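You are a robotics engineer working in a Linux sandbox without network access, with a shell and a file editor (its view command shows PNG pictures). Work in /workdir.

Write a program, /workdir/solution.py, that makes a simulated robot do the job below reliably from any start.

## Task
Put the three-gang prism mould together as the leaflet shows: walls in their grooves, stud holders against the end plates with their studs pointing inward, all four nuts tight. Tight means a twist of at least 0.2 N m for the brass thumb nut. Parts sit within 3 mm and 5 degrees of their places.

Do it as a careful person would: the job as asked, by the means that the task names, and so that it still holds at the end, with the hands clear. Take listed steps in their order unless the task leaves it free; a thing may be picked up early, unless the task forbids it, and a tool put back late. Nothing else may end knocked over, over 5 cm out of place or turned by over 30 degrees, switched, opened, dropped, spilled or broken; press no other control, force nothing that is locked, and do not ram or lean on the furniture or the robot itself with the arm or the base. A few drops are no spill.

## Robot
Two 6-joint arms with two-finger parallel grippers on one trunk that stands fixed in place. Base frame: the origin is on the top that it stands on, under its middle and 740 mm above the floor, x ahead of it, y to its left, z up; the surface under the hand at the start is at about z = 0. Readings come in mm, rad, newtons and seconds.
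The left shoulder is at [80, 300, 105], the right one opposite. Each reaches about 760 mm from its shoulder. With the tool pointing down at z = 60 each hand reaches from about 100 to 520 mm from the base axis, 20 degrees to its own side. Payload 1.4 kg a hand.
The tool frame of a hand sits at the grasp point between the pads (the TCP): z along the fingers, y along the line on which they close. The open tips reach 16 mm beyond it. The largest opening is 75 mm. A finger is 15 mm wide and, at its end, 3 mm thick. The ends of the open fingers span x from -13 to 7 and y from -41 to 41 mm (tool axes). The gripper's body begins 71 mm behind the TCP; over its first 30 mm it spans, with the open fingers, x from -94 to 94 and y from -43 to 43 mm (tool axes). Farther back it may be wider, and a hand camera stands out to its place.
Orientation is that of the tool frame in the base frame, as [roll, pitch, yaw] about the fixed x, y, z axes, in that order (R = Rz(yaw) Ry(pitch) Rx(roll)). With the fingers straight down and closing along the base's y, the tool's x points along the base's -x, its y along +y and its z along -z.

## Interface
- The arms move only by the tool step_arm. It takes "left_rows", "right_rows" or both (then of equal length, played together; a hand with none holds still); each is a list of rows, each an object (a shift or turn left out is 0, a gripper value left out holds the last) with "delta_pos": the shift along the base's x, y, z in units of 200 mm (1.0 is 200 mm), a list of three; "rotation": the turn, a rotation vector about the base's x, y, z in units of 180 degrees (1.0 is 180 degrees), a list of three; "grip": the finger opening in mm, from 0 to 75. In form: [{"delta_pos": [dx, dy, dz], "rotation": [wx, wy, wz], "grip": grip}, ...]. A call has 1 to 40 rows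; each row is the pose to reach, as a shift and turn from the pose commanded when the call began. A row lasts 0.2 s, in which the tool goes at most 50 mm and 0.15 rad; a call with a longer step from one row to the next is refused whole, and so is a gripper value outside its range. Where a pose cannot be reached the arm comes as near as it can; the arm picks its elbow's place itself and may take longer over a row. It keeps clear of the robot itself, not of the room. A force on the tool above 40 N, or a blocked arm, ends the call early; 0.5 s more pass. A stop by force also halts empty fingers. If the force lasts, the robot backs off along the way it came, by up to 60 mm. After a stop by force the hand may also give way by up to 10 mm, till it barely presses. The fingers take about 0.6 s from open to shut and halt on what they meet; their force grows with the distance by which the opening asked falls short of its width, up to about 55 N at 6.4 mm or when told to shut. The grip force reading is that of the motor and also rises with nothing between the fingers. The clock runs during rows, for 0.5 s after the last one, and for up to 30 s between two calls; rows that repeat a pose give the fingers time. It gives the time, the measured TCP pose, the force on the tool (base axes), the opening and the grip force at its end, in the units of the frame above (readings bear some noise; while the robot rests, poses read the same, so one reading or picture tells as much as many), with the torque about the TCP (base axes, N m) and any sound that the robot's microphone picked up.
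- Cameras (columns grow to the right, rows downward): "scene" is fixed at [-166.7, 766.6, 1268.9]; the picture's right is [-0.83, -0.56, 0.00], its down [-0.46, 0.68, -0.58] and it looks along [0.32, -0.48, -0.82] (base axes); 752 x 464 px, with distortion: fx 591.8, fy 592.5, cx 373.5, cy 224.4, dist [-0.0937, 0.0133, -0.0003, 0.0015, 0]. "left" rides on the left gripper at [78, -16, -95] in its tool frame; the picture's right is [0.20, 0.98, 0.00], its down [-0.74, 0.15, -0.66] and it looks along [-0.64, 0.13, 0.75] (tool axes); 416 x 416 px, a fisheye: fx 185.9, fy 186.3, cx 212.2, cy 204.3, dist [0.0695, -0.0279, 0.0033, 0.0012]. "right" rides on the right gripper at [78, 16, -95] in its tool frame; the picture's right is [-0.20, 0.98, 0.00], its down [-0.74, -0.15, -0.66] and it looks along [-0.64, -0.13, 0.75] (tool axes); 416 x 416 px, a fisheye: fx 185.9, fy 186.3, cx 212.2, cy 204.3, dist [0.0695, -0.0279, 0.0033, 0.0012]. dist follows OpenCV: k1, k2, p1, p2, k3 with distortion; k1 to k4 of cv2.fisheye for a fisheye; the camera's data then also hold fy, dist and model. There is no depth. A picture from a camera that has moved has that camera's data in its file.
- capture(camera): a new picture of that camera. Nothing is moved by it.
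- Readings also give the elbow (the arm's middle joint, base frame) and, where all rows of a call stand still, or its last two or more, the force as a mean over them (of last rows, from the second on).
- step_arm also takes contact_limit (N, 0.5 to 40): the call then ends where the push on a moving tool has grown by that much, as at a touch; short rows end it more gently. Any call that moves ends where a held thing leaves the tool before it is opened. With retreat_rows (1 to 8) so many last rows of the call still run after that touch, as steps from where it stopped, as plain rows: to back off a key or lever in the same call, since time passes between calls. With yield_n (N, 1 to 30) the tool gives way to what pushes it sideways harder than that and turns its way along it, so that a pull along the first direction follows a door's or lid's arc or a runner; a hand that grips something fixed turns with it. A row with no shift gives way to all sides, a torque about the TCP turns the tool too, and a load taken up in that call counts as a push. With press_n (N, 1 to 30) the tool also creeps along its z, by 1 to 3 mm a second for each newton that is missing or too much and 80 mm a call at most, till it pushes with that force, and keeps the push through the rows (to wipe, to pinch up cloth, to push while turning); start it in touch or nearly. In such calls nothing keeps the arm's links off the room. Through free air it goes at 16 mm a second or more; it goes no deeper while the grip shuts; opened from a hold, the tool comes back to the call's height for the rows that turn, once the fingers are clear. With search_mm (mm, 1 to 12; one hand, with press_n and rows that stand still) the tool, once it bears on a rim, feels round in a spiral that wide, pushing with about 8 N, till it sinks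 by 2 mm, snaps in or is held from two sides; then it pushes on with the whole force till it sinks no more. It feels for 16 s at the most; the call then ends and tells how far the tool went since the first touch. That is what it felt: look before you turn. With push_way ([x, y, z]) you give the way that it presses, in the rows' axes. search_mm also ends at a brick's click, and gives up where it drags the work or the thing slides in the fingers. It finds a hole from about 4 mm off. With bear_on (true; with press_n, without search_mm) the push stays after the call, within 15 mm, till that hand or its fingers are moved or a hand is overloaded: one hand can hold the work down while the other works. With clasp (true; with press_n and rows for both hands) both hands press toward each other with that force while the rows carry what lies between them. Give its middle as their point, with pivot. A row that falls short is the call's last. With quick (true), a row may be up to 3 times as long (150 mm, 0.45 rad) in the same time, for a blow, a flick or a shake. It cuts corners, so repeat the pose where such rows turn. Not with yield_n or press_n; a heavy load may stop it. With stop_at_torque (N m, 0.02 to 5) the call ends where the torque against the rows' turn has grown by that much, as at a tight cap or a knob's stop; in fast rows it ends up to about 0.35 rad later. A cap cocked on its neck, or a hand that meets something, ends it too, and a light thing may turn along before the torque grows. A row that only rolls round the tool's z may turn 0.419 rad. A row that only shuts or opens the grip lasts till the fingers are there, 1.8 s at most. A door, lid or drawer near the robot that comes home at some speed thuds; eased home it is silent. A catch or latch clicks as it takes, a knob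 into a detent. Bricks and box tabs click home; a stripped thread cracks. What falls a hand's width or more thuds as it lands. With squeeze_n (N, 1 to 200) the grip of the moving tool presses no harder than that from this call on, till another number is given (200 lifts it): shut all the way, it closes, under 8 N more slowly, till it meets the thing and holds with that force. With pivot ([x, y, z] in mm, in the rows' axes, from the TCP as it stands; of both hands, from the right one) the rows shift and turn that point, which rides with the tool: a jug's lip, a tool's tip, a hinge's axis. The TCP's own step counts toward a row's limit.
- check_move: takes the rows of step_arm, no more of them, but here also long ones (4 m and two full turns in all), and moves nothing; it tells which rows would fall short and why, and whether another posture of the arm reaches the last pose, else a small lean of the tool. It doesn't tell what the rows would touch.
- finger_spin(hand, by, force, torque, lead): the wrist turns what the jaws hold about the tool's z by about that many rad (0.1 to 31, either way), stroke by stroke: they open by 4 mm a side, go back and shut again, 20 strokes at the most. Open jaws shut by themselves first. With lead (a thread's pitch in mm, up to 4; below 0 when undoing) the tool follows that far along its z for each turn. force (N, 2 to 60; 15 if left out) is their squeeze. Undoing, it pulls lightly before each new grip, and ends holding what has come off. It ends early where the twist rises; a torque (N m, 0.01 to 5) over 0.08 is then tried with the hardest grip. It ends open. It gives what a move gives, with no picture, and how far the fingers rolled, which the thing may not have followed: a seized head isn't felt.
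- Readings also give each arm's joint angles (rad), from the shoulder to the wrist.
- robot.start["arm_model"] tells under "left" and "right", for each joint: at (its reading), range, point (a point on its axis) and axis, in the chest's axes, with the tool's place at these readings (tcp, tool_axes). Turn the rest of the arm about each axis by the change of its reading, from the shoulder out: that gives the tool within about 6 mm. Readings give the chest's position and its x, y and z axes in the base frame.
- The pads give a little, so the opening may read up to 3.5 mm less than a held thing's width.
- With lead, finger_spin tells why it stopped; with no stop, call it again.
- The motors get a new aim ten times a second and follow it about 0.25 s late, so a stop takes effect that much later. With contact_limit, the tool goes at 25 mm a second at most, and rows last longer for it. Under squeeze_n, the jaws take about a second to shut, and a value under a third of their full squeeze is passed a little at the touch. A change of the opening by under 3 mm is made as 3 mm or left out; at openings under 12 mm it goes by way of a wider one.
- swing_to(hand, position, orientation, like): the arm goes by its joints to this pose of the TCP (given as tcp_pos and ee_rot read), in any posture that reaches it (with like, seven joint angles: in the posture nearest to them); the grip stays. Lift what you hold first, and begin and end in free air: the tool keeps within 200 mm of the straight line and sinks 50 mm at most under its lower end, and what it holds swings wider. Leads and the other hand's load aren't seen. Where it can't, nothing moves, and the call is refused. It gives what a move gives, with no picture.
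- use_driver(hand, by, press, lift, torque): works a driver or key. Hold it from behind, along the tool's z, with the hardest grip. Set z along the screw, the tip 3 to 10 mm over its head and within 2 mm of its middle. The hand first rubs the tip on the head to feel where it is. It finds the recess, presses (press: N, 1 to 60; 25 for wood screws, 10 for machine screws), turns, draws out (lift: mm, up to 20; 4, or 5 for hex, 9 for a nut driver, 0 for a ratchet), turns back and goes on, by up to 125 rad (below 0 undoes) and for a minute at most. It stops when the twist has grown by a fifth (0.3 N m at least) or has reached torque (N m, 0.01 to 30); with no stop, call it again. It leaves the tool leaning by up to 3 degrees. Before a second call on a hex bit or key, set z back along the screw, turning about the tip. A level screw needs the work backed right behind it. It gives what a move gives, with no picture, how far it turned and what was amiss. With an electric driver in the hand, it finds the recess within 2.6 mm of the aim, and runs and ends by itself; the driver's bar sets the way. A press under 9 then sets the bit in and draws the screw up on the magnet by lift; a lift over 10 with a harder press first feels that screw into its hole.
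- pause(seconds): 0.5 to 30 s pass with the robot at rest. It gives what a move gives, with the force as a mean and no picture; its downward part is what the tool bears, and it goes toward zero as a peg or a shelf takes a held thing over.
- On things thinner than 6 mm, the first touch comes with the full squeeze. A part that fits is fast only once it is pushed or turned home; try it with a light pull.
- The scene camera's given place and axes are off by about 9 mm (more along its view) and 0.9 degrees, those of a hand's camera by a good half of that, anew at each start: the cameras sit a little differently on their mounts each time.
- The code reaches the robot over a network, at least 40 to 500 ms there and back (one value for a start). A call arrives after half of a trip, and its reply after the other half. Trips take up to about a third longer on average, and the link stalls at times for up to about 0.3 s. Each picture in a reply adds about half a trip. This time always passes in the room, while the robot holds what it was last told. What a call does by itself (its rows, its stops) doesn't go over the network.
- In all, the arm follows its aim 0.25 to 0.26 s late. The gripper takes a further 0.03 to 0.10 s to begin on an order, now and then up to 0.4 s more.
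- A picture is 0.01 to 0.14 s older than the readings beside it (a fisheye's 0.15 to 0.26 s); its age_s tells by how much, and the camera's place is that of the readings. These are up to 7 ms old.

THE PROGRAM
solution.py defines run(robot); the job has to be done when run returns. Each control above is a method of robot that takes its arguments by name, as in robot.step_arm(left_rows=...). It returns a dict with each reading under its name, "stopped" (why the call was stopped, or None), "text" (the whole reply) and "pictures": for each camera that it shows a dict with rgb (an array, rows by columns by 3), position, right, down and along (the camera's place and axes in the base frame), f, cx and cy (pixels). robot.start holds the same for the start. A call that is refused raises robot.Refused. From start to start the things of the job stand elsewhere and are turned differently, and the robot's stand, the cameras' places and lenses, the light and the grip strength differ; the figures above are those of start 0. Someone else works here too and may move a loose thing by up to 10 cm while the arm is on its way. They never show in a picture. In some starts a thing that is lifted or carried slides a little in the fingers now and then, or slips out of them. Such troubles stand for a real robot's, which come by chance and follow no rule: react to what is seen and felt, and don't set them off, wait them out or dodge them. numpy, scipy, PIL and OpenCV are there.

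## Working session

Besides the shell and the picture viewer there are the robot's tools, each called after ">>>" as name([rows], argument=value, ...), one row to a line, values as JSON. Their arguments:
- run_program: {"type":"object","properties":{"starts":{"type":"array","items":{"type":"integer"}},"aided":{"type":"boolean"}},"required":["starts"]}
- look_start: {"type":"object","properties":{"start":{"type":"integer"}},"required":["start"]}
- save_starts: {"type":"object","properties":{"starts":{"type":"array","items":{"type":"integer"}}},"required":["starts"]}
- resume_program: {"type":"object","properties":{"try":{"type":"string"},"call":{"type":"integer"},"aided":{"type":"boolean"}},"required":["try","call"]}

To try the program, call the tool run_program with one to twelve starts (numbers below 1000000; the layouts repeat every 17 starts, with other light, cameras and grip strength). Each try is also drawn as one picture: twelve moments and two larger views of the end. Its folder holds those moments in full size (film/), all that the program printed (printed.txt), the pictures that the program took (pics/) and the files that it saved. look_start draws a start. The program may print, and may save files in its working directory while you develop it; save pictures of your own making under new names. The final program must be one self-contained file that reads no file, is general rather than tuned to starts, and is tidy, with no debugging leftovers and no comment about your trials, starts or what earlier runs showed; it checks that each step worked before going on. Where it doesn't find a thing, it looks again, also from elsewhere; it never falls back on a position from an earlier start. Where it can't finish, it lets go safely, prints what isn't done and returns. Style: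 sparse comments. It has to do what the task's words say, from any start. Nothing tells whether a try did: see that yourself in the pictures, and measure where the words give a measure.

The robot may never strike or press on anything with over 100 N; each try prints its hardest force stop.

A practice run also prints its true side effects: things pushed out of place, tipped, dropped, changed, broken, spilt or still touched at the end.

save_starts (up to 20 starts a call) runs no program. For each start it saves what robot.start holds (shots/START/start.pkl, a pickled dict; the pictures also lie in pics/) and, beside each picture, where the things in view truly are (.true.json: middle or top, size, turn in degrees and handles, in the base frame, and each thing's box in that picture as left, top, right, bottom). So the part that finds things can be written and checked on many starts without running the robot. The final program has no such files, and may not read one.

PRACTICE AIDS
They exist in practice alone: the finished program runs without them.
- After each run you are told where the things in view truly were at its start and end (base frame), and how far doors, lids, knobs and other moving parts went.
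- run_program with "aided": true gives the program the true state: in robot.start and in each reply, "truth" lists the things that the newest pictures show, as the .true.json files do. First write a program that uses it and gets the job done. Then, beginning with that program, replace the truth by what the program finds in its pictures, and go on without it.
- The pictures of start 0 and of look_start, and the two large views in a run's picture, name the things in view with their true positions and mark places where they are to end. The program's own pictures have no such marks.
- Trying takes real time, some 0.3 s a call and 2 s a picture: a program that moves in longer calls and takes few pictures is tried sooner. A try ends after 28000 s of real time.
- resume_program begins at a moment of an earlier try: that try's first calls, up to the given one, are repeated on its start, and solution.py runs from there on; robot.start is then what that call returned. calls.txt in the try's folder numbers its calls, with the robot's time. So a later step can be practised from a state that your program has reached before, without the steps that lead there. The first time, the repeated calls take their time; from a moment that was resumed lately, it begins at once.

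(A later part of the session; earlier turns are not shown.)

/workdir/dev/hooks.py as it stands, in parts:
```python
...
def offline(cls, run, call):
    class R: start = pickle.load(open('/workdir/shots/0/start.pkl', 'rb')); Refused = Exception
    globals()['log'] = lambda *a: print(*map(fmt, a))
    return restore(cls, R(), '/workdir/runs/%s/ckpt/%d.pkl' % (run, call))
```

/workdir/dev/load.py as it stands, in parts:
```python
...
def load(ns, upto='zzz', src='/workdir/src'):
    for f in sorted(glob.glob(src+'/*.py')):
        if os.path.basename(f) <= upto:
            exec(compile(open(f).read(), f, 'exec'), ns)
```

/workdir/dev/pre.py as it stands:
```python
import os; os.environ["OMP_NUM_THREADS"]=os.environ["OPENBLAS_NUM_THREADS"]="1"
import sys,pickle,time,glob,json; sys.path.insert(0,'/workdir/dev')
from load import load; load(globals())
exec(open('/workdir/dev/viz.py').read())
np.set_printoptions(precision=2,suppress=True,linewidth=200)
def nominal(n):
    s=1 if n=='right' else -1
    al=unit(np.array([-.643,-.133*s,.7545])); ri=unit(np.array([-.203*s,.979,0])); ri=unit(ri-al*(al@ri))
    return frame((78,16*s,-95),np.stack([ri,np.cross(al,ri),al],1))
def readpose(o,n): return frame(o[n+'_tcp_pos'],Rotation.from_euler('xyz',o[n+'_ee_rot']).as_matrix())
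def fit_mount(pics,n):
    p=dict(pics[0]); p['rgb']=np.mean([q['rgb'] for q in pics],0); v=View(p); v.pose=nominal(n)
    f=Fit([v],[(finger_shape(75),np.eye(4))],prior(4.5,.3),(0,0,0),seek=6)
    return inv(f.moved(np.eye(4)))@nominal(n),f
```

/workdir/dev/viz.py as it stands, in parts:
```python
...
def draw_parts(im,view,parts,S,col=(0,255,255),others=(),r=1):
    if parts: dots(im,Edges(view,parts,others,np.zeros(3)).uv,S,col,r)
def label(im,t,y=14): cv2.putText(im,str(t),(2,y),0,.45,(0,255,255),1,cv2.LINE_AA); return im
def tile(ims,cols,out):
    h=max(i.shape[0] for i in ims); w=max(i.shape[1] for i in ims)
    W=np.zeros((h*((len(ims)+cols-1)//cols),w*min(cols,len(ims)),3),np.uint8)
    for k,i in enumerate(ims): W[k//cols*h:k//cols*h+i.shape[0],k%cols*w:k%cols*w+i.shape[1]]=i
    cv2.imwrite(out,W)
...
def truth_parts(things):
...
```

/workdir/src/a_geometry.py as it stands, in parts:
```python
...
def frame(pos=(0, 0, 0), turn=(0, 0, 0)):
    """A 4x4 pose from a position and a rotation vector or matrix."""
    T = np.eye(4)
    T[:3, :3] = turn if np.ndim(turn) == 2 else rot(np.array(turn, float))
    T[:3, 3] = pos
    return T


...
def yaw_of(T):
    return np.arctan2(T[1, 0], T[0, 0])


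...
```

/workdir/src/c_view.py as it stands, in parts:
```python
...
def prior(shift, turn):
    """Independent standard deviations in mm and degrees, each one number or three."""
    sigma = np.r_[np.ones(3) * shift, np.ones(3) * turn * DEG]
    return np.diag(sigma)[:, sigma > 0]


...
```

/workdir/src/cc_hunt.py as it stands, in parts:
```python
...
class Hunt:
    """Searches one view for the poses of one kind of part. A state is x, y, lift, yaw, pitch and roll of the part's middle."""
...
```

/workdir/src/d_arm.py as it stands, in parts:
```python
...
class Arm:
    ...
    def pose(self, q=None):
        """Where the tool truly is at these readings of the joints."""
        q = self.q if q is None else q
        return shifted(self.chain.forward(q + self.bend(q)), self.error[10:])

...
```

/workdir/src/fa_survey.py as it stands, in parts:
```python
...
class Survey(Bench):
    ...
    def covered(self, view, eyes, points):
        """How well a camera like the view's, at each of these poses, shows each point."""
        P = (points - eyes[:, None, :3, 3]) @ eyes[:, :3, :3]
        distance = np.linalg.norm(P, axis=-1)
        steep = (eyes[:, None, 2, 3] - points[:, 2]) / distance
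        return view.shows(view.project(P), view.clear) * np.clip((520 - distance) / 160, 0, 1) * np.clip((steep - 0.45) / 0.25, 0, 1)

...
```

>>> run_program(starts=[18,20,29,31])

```text
start 18: the program crashed; ended at 99 s after 52 calls; force stops 0; side effects: none; picture: runs/028_start18/film.png
truly, at the start (base frame, mm): studded base plate middle [401.0, 137.0, 34.0], turned -139.0 degrees; grooved end plate middle [713.0, 519.0, 20.0], turned 61.0 degrees; grooved end plate middle [693.0, 444.0, 20.0], turned 49.0 degrees; mould wall middle [492.0, 458.0, 20.0], turned -155.0 degrees; mould wall middle [546.0, 399.0, 20.0], turned -136.0 degrees; mould wall middle [567.0, 313.0, 20.0], turned -132.0 degrees; mould wall middle [715.0, 258.0, 20.0], turned 168.0 degrees; brass stud holder middle [149.0, 12.0, 28.0], turned -139.0 degrees; brass stud holder middle [104.0, -28.0, 28.0], turned -139.0 degrees; brass stud holder middle [253.0, 6.0, 28.0], turned 41.0 degrees; brass stud holder middle [207.0, -33.0, 28.0], turned 41.0 degrees; brass stud holder middle [162.0, -72.0, 28.0], turned 41.0 degrees; blue clamp bar middle [189.0, -180.0, 5.0], turned 141.0 degrees; blue clamp bar middle [-41.0, -87.0, 5.0], turned 45.0 degrees; brass thumb nut middle [345.0, 411.0, 8.0], turned 59.0 degrees; brass thumb nut middle [234.0, 308.0, 8.0], turned -81.0 degrees
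truly, at the end (base frame, mm): studded base plate middle [401.0, 137.0, 34.0], turned -139.0 degrees; grooved end plate middle [713.0, 519.0, 20.0], turned 61.0 degrees; grooved end plate middle [693.0, 444.0, 20.0], turned 49.0 degrees; mould wall middle [492.0, 458.0, 20.0], turned -155.0 degrees; mould wall middle [546.0, 399.0, 20.0], turned -136.0 degrees; mould wall middle [567.0, 313.0, 20.0], turned -132.0 degrees; mould wall middle [715.0, 258.0, 20.0], turned 168.0 degrees; brass stud holder middle [137.0, 232.0, 20.0], turned 159.0 degrees; brass stud holder middle [149.0, 12.0, 28.0], turned -139.0 degrees; brass stud holder middle [253.0, 6.0, 28.0], turned 41.0 degrees; brass stud holder middle [207.0, -33.0, 28.0], turned 41.0 degrees; brass stud holder middle [162.0, -72.0, 28.0], turned 41.0 degrees; blue clamp bar middle [189.0, -180.0, 5.0], turned 141.0 degrees; blue clamp bar middle [-41.0, -87.0, 5.0], turned 45.0 degrees; brass thumb nut middle [345.0, 411.0, 8.0], turned 59.0 degrees; brass thumb nut middle [234.0, 308.0, 8.0], turned -81.0 degrees
Traceback (most recent call last):
  File "solution.py", line 10, in run
    for a in b.arms: b.park(a)
                     ~~~~~~^^^
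  File "/workdir/src/f_bench.py", line 113, in park
    self.route(arm, arm.home)
    ~~~~~~~~~~^^^^^^^^^^^^^^^
  File "/workdir/src/f_bench.py", line 104, in route
    raise Blocked("there is no free way for the %s hand" % arm.name)
<run_path>.Blocked: there is no free way for the right hand

start 20: the program ran to its end; ended at 157 s after 75 calls; force stops 0; side effects: none; picture: runs/028_start20/film.png
truly, at the start (base frame, mm): studded base plate middle [385.0, -78.0, 34.0], turned -84.0 degrees; grooved end plate middle [397.0, 420.0, 20.0], turned 52.0 degrees; grooved end plate middle [231.0, 317.0, 20.0], turned 84.0 degrees; mould wall middle [217.0, 189.0, 20.0], turned -82.0 degrees; mould wall middle [288.0, 167.0, 20.0], turned -108.0 degrees; mould wall middle [361.0, 164.0, 20.0], turned -85.0 degrees; mould wall middle [531.0, 253.0, 20.0], turned -120.0 degrees; brass stud holder middle [304.0, -280.0, 28.0], turned -88.0 degrees; brass stud holder middle [306.0, -340.0, 28.0], turned -88.0 degrees; brass stud holder middle [307.0, -400.0, 28.0], turned -88.0 degrees; brass stud holder middle [376.0, -263.0, 28.0], turned 92.0 degrees; brass stud holder middle [377.0, -323.0, 28.0], turned 92.0 degrees; brass stud holder middle [435.0, -348.0, 12.0], turned 160.0 degrees; blue clamp bar middle [443.0, -501.0, 5.0], turned -92.0 degrees; brass thumb nut middle [137.0, -57.0, 8.0], turned -148.0 degrees; brass thumb nut middle [238.0, -16.0, 8.0], turned 89.0 degrees
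truly, at the end (base frame, mm): studded base plate middle [385.0, -78.0, 34.0], turned -84.0 degrees; grooved end plate middle [397.0, 420.0, 20.0], turned 52.0 degrees; grooved end plate middle [231.0, 317.0, 20.0], turned 84.0 degrees; mould wall middle [217.0, 189.0, 20.0], turned -82.0 degrees; mould wall middle [288.0, 167.0, 20.0], turned -108.0 degrees; mould wall middle [361.0, 164.0, 20.0], turned -85.0 degrees; mould wall middle [531.0, 253.0, 20.0], turned -120.0 degrees; brass stud holder middle [304.0, -280.0, 28.0], turned -88.0 degrees; brass stud holder middle [306.0, -340.0, 28.0], turned -88.0 degrees; brass stud holder middle [307.0, -400.0, 28.0], turned -88.0 degrees; brass stud holder middle [376.0, -263.0, 28.0], turned 92.0 degrees; brass stud holder middle [377.0, -323.0, 28.0], turned 92.0 degrees; brass stud holder middle [435.0, -348.0, 12.0], turned 160.0 degrees; blue clamp bar middle [443.0, -501.0, 5.0], turned -92.0 degrees; blue clamp bar middle [182.0, -573.0, 5.0], turned 7.0 degrees; brass thumb nut middle [206.0, -104.0, 8.0], turned 167.0 degrees

start 29: the program ran to its end; ended at 145 s after 69 calls; force stops 0; side effects: none; picture: runs/028_start29/film.png
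truly, at the start (base frame, mm): studded base plate middle [399.0, -29.0, 34.0], turned -90.0 degrees; grooved end plate middle [263.0, 463.0, 20.0], turned 73.0 degrees; grooved end plate middle [248.0, 401.0, 20.0], turned 91.0 degrees; mould wall middle [221.0, 121.0, 20.0], turned -102.0 degrees; mould wall middle [297.0, 205.0, 20.0], turned -74.0 degrees; mould wall middle [376.0, 207.0, 20.0], turned -81.0 degrees; mould wall middle [491.0, 263.0, 20.0], turned 97.0 degrees; brass stud holder middle [306.0, -194.0, 24.0], turned -5.0 degrees; brass stud holder middle [304.0, -307.0, 28.0], turned -96.0 degrees; brass stud holder middle [297.0, -366.0, 28.0], turned -96.0 degrees; brass stud holder middle [423.0, -205.0, 20.0], turned 149.0 degrees; brass stud holder middle [377.0, -300.0, 28.0], turned 84.0 degrees; brass stud holder middle [415.0, -363.0, 24.0], turned 87.0 degrees; blue clamp bar middle [258.0, -534.0, 5.0], turned -125.0 degrees; blue clamp bar middle [224.0, -288.0, 5.0], turned -176.0 degrees; brass thumb nut middle [77.0, 23.0, 8.0], turned 45.0 degrees
truly, at the end (base frame, mm): studded base plate middle [399.0, -29.0, 34.0], turned -90.0 degrees; grooved end plate middle [263.0, 463.0, 20.0], turned 73.0 degrees; grooved end plate middle [248.0, 401.0, 20.0], turned 91.0 degrees; mould wall middle [221.0, 121.0, 20.0], turned -102.0 degrees; mould wall middle [297.0, 205.0, 20.0], turned -74.0 degrees; mould wall middle [376.0, 207.0, 20.0], turned -81.0 degrees; mould wall middle [491.0, 263.0, 20.0], turned 97.0 degrees; brass stud holder middle [306.0, -194.0, 24.0], turned -5.0 degrees; brass stud holder middle [304.0, -307.0, 28.0], turned -96.0 degrees; brass stud holder middle [297.0, -366.0, 28.0], turned -96.0 degrees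; brass stud holder middle [423.0, -205.0, 20.0], turned 149.0 degrees; brass stud holder middle [377.0, -300.0, 28.0], turned 84.0 degrees; brass stud holder middle [415.0, -363.0, 24.0], turned 87.0 degrees; blue clamp bar middle [258.0, -534.0, 5.0], turned -125.0 degrees; blue clamp bar middle [224.0, -288.0, 5.0], turned -176.0 degrees; brass thumb nut middle [77.0, 23.0, 8.0], turned 45.0 degrees

start 31: the program ran to its end; ended at 150 s after 77 calls; force stops 0; side effects: none; picture: runs/028_start31/film.png
truly, at the start (base frame, mm): studded base plate middle [341.0, -90.0, 34.0], turned -90.0 degrees; grooved end plate middle [272.0, 408.0, 20.0], turned 121.0 degrees; grooved end plate middle [281.0, 316.0, 20.0], turned 96.0 degrees; mould wall middle [115.0, 62.0, 20.0], turned -115.0 degrees; mould wall middle [265.0, 193.0, 20.0], turned -81.0 degrees; mould wall middle [323.0, 154.0, 20.0], turned -98.0 degrees; mould wall middle [508.0, 280.0, 20.0], turned -139.0 degrees; brass stud holder middle [252.0, -286.0, 28.0], turned -91.0 degrees; brass stud holder middle [252.0, -346.0, 28.0], turned -91.0 degrees; brass stud holder middle [167.0, -400.0, 20.0], turned 130.0 degrees; brass stud holder middle [324.0, -272.0, 28.0], turned 89.0 degrees; brass stud holder middle [435.0, -285.0, 20.0], turned -64.0 degrees; brass stud holder middle [444.0, -437.0, 20.0], turned -179.0 degrees; blue clamp bar middle [438.0, -524.0, 5.0], turned -86.0 degrees; blue clamp bar middle [346.0, -625.0, 5.0], turned -124.0 degrees; brass thumb nut middle [192.0, 53.0, 8.0], turned -91.0 degrees
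truly, at the end (base frame, mm): studded base plate middle [341.0, -90.0, 34.0], turned -90.0 degrees; grooved end plate middle [272.0, 408.0, 20.0], turned 121.0 degrees; grooved end plate middle [281.0, 316.0, 20.0], turned 96.0 degrees; mould wall middle [265.0, 193.0, 20.0], turned -81.0 degrees; mould wall middle [323.0, 154.0, 20.0], turned -98.0 degrees; mould wall middle [508.0, 280.0, 20.0], turned -139.0 degrees; brass stud holder middle [252.0, -286.0, 28.0], turned -91.0 degrees; brass stud holder middle [252.0, -346.0, 28.0], turned -91.0 degrees; brass stud holder middle [167.0, -400.0, 20.0], turned 130.0 degrees; brass stud holder middle [324.0, -272.0, 28.0], turned 89.0 degrees; brass stud holder middle [435.0, -285.0, 20.0], turned -64.0 degrees; brass stud holder middle [444.0, -437.0, 20.0], turned -179.0 degrees; blue clamp bar middle [438.0, -524.0, 5.0], turned -86.0 degrees; blue clamp bar middle [346.0, -625.0, 5.0], turned -124.0 degrees; brass thumb nut middle [192.0, 53.0, 8.0], turned -91.0 degrees; brass thumb nut middle [149.0, -190.0, 8.0], turned -121.0 degrees
```

```bash
cd /workdir && for s in 18 20; do echo == $s; grep -Ev "adjust|route .* [0-9.]+$" runs/028_start$s/log.txt | cut -c1-190; done; for s in 29 31; do echo == $s; grep -E "TEXT|STOP|error|cpu|leaflet|base" runs/028_start$s/log.txt | cut -c1-190; done
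```

```text
== 18
[2 2s] mount left [ 7.13  6.42 -2.62] 0.98
[5 7s] mount right [-2.5   3.79 -5.51] 1.00
[9 12s] leaflet [(0.5, 530.0, -76.0), (0.15, 627.0, 6.0), (0.13, 661.0, 60.0), (0.11, 503.0, -234.0)]
[9 12s] base [(0.82, 419.0, 115.0), (0.82, 419.0, 115.0), (0.53, 610.0, -36.0), (0.51, 611.0, -36.0)]
[12 19s] leaflet [(0.61, 532.0, -78.0), (0.5, 530.0, -76.0), (0.35, 420.0, -172.0), (0.16, 628.0, 5.0)]
[12 19s] base [(0.83, 419.0, 115.0), (0.83, 419.0, 115.0), (0.82, 419.0, 115.0), (0.82, 419.0, 115.0)]
[16 30s] base [(0.95, 126, 369.0, 139.0, -17.0), (0.95, 126, 369.0, 139.0, -17.0), (0.61, 136, 356.0, 107.0, -28.0), (0.96, 126, 369.0, 139.0, -17.0), (0.96, 126, 369.0, 139.0, -17.0)]
[32 57s] error left [ -0.95 -11.73 -22.41 -48.66  44.46  34.51   1.3    3.83   6.54  15.23] [0.01 0.   3.81] [414.47 142.37] 41.55
[51 97s] error right [-26.91  -6.77 -32.85 100.46 -21.79 -53.49   1.28   4.29   6.08   6.33] [11.97  1.91 -7.54] [399.12 133.44] 40.41
[51 97s] route right 6 -32.16
[51 97s] route right 6 -32.16
[51 97s] route right 6 -32.16
[51 97s] route right 6 -32.16
[52 99s] route right 6 -32.16
== 20
[2 2s] mount left [ 7.16 -2.94 -5.46] 0.96
[5 7s] mount right [ 6.55 -6.64 -6.03] 0.97
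[9 12s] leaflet [(0.71, 624.0, -52.0), (0.4, 832.0, 276.0), (0.34, 621.0, -193.0), (0.14, 705.0, -180.0)]
[9 12s] base [(0.75, 404.0, -63.0), (0.75, 404.0, -63.0), (0.41, 666.0, 12.0), (0.38, 616.0, -161.0)]
[13 18s] base [(0.95, 138, 352.0, -93.0, -24.0), (0.93, 138, 352.0, -93.0, -24.0), (0.59, 146, 362.0, -69.0, -29.0), (0.95, 137, 352.0, -93.0, -24.0), (0.95, 138, 352.0, -93.0, -24.0)]
[29 47s] error right [ -0.73  -8.89 -32.34 -73.11 -11.51  64.53   1.2    4.42   7.59   8.34] [0.04 0.01 0.74] [405.34 -74.29] 97.06
[46 81s] error left [ -1.95 -20.76 -22.64 -64.43  16.29   8.91   0.97   3.65   2.94   7.15] [-0.03  1.77  0.13] [405.81 -76.86] 96.95
[48 90s] explore 86.34 313.92
[51 96s] explore 52.55 203.26
[54 102s] explore 24.36 127.90
[57 107s] explore 13.75 93.66
[60 117s] explore 14.46 73.47
[60 117s] route right 2 -78.51
[63 128s] explore 9.19 55.15
[65 134s] explore 8.26 41.44
[68 141s] explore 8.10 32.01
[70 147s] explore 8.04 20.33
[72 152s] explore 2.36 11.05
[75 156s] CHECKPOINT 75
[75 156s] cpu 9.70 126.79
== 29
[9 13s] leaflet [(0.58, 604.0, -39.0), (0.2, 887.0, 355.0), (0.19, 819.0, 334.0), (0.16, 606.0, 80.0)]
[9 13s] base [(0.78, 397.0, -36.0), (0.78, 397.0, -36.0), (0.46, 402.0, -11.0), (0.44, 401.0, -60.0)]
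[13 22s] base [(0.93, 136, 390.0, -75.0, -24.0), (0.95, 134, 390.0, -75.0, -24.0), (0.52, 158, 369.0, -87.0, 23.0), (0.95, 135, 390.0, -75.0, -24.0), (0.95, 135, 390.0, -75.0, -24.0)]
[27 50s] error right [ -0.36 -16.93 -27.23 -88.62   9.44  40.31   1.31   3.85   5.23  15.67] [0.   0.   1.46] [423.28 -28.18] 89.90
[44 82s] error left [-25.58  -5.55 -24.12  17.29 -35.23  15.79   0.78   5.24   6.54   1.39] [9.96 2.81 0.47] [409.98 -27.07] 90.57
[69 145s] cpu 9.43 118.11
== 31
[9 12s] leaflet [(0.45, 598.0, -134.0), (0.13, 661.0, -110.0), (0.13, 638.0, -237.0), (0.09, 804.0, -331.0)]
[9 12s] base [(0.38, 634.0, -253.0), (0.28, 363.0, 323.0), (0.27, 574.0, -226.0), (0.23, 550.0, -248.0)]
[12 19s] leaflet [(0.47, 597.0, -133.0), (0.45, 598.0, -134.0), (0.34, 753.0, -221.0), (0.15, 607.0, -127.0)]
[12 19s] base [(0.6, 369.0, -80.0), (0.57, 371.0, -82.0), (0.44, 393.0, -103.0), (0.38, 634.0, -253.0)]
[15 24s] leaflet [(0.47, 597.0, -133.0), (0.45, 598.0, -134.0), (0.45, 598.0, -134.0), (0.34, 753.0, -221.0)]
[15 24s] base [(0.6, 369.0, -80.0), (0.57, 371.0, -82.0), (0.44, 393.0, -103.0), (0.43, 373.0, -82.0)]
[19 32s] base [(0.95, 150, 327.0, -87.0, -14.0), (0.95, 150, 327.0, -87.0, -14.0), (0.56, 145, 350.0, -112.0, -18.0), (0.95, 150, 327.0, -87.0, -14.0), (0.95, 150, 327.0, -87.0, -14.0)]
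[36 61s] error right [  0.03 -13.32 -29.46  46.46  18.76  26.76   1.07   5.79   8.74   5.36] [ 0.02  0.01 -1.33] [329.99 -89.89] 90.21
[53 95s] error left [  9.01  -9.53 -23.69  -5.33  14.15 -55.89   0.91   4.04   6.52   9.  ] [-4.6  -1.04  0.2 ] [336.35 -91.04] 89.72
[77 150s] cpu 10.78 124.81
```

```bash
cd /workdir && cat > dev/truth.py <<'E'
def layout_truth(s):
    th={}
    for c in ('scene','left','right'):
        j=json.load(open(f'/workdir/shots/{s%17}/pics/000_{c}.true.json'))
        for t in (j['things'] if isinstance(j,dict) else j): th[(t['name'],tuple(np.round(t['centre'])))]=t
    return truth_parts(th.values())
def truth_in(b,s):
    P=layout_truth(s); B=[T for k,T,t in P if k=='base'][0]
    if B[:3,0]@b.base.pose[:3,0]<0: B=B@frame(turn=Z*np.pi)
    M=b.base.pose@inv(B); return [(k,M@T,t) for k,T,t in P]
def last_ckpt(run): return max(int(os.path.basename(f)[:-4]) for f in glob.glob(f'/workdir/runs/{run}/ckpt/*.pkl'))
def open_run(run,cls=None,call=None): return offline(cls or Handler,run,call or last_ckpt(run)), int(run.split('start')[1])
E
cat > tmp/t1.py <<'E'
exec(open('/workdir/dev/phys.py').read()); exec(open('/workdir/dev/truth.py').read())
for run in ('028_start20','028_start29','028_start31'):
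    b,s=open_run(run); P=truth_in(b,s); print(run,len(b.views))
    for i,v in enumerate(b.views[:-1]):
        out=[]
        for k,T,t in P:
            if k not in('end','wall','bar'): continue
            c=T[:3,3]; 
            if b.covered(v,v.pose[None],c[None])[0,0]<0.7: continue
            f=Fit([v],[(SHAPES[k],T)],prior(8,(1,1,2)),c,[(SHAPES[k2],T2) for k2,T2,_ in P if T2 is not T],seek=4)
            if f.seen>30: out.append('%s(%d,%d) %s %.2f'%(k,c[0],c[1],np.round(f.nudge[:3]).astype(int),f.support))
        if out and (i>=16 or i%4==0): print(i,v.pose[:3,3].round(),' | '.join(out[:4]))
E
python3 tmp/t1.py
```

```text
028_start20 27
16 [330. 343. 321.] end(409,421) [4 4 2] 0.88 | end(245,315) [ 3  4 -1] 0.98 | wall(233,187) [6 4 2] 0.94 | wall(546,256) [3 4 2] 0.88
17 [ 270. -438.  261.] bar(470,-498) [-10  -1  -7] 0.97
18 [133. 415. 259.] end(409,421) [4 5 2] 0.91
19 [ 349. -342.  310.] bar(470,-498) [-10   0  -5] 0.98
21 [384. 333. 241.] wall(546,256) [4 0 1] 0.93
22 [249. 524. 354.] end(409,421) [4 6 2] 0.96
24 [107.  85. 257.] end(245,315) [1 5 5] 0.84 | wall(233,187) [1 4 5] 0.97
028_start29 26
4 [ 240. -148.  198.] bar(237,-287) [2 3 6] 0.80
8 [298.  24. 264.] wall(384,208) [-3 -2  5] 0.97
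12 [330.  96. 239.] wall(230,121) [-1  0 -1] 0.82 | wall(305,205) [ 0 -1 -1] 0.99
16 [307. 431. 276.] end(269,463) [-5  7  1] 0.91 | end(254,401) [-4  7 -1] 0.98
17 [ 391. -455.  273.] bar(274,-533) [ 1 -2  0] 0.97
18 [ 204. -275.  274.] bar(274,-533) [3 1 0] 0.91 | bar(237,-287) [2 1 1] 1.00
20 [  6. 139. 280.] wall(230,121) [-3 -5  1] 0.94
21 [516. 266. 307.] wall(384,208) [2 6 6] 0.95 | wall(499,265) [-2  4  6] 1.00
23 [ 397. -402.  305.] bar(274,-533) [ 2 -1  0] 1.00
028_start31 25
8 [254.  19. 242.] wall(319,153) [0 0 3] 0.96
12 [212.  32. 208.] wall(261,192) [-1 -1  2] 0.88
16 [358. 282. 276.] end(269,407) [-1  5  0] 0.97
17 [ 206. -400.  273.] bar(431,-525) [-4 -8  0] 0.93 | bar(338,-626) [-5 -7  3] 0.90
19 [337. 373. 282.] end(278,315) [ 1  0 -2] 0.96 | wall(261,192) [ 0  1 -2] 0.90 | wall(319,153) [-1  2  0] 0.99 | wall(505,278) [ 1 -1 -1] 1.00
20 [ 401. -478.  341.] bar(431,-525) [-5 -5  0] 1.00
21 [  54. -107.  288.] wall(111,62) [0 1 4] 1.00
22 [311. 468. 285.] end(269,407) [-1  4 -4] 0.96
```

```bash
cd /workdir && cat > tmp/t2.py <<'E'
exec(open('/workdir/dev/phys.py').read()); exec(open('/workdir/dev/truth.py').read())
b,s=open_run(sys.argv[1]); P=truth_in(b,s)
ims=[]
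for i in eval(sys.argv[2]):
    v=b.views[i]; im=up(v.rgb,1.5); 
    for kind,col in (('rack',(0,0,255)),):
        r=Hunt(v,kind,lambda _:0,b.rng).run(v.open); print(i,kind,[(round(s,2),*T[:2,3].round(),round(yaw_of(T)/DEG)) for s,T in r[:3]])
        if r: draw_parts(im,v,[(SHAPES[kind],r[0][1])],1.5,col,r=.7)
    ims.append(label(im,i))
tile(ims,3,'tmp/a.png')
E
python3 tmp/t2.py 028_start29 "[17,18,19,23,2,4]"
```

```text
17 rack [(0.08, 273.0, -565.0, -12), (0.08, 362.0, -560.0, 159), (0.08, 678.0, -560.0, 90)]
18 rack [(0.6, 356.0, -301.0, -5), (0.51, 357.0, -302.0, 178), (0.34, 366.0, -251.0, 169)]
19 rack [(0.09, -38.0, 248.0, 77), (0.08, -46.0, 246.0, -112), (0.07, -43.0, 336.0, -88)]
23 rack [(0.37, 362.0, -251.0, 178), (0.35, 352.0, -309.0, 166), (0.31, 366.0, -248.0, 5)]
2 rack [(0.26, 366.0, -220.0, -8), (0.26, 357.0, -222.0, -175), (0.24, 371.0, -217.0, 156)]
4 rack [(0.56, 353.0, -302.0, 175), (0.42, 344.0, -338.0, -163), (0.4, 355.0, -332.0, 11)]
```

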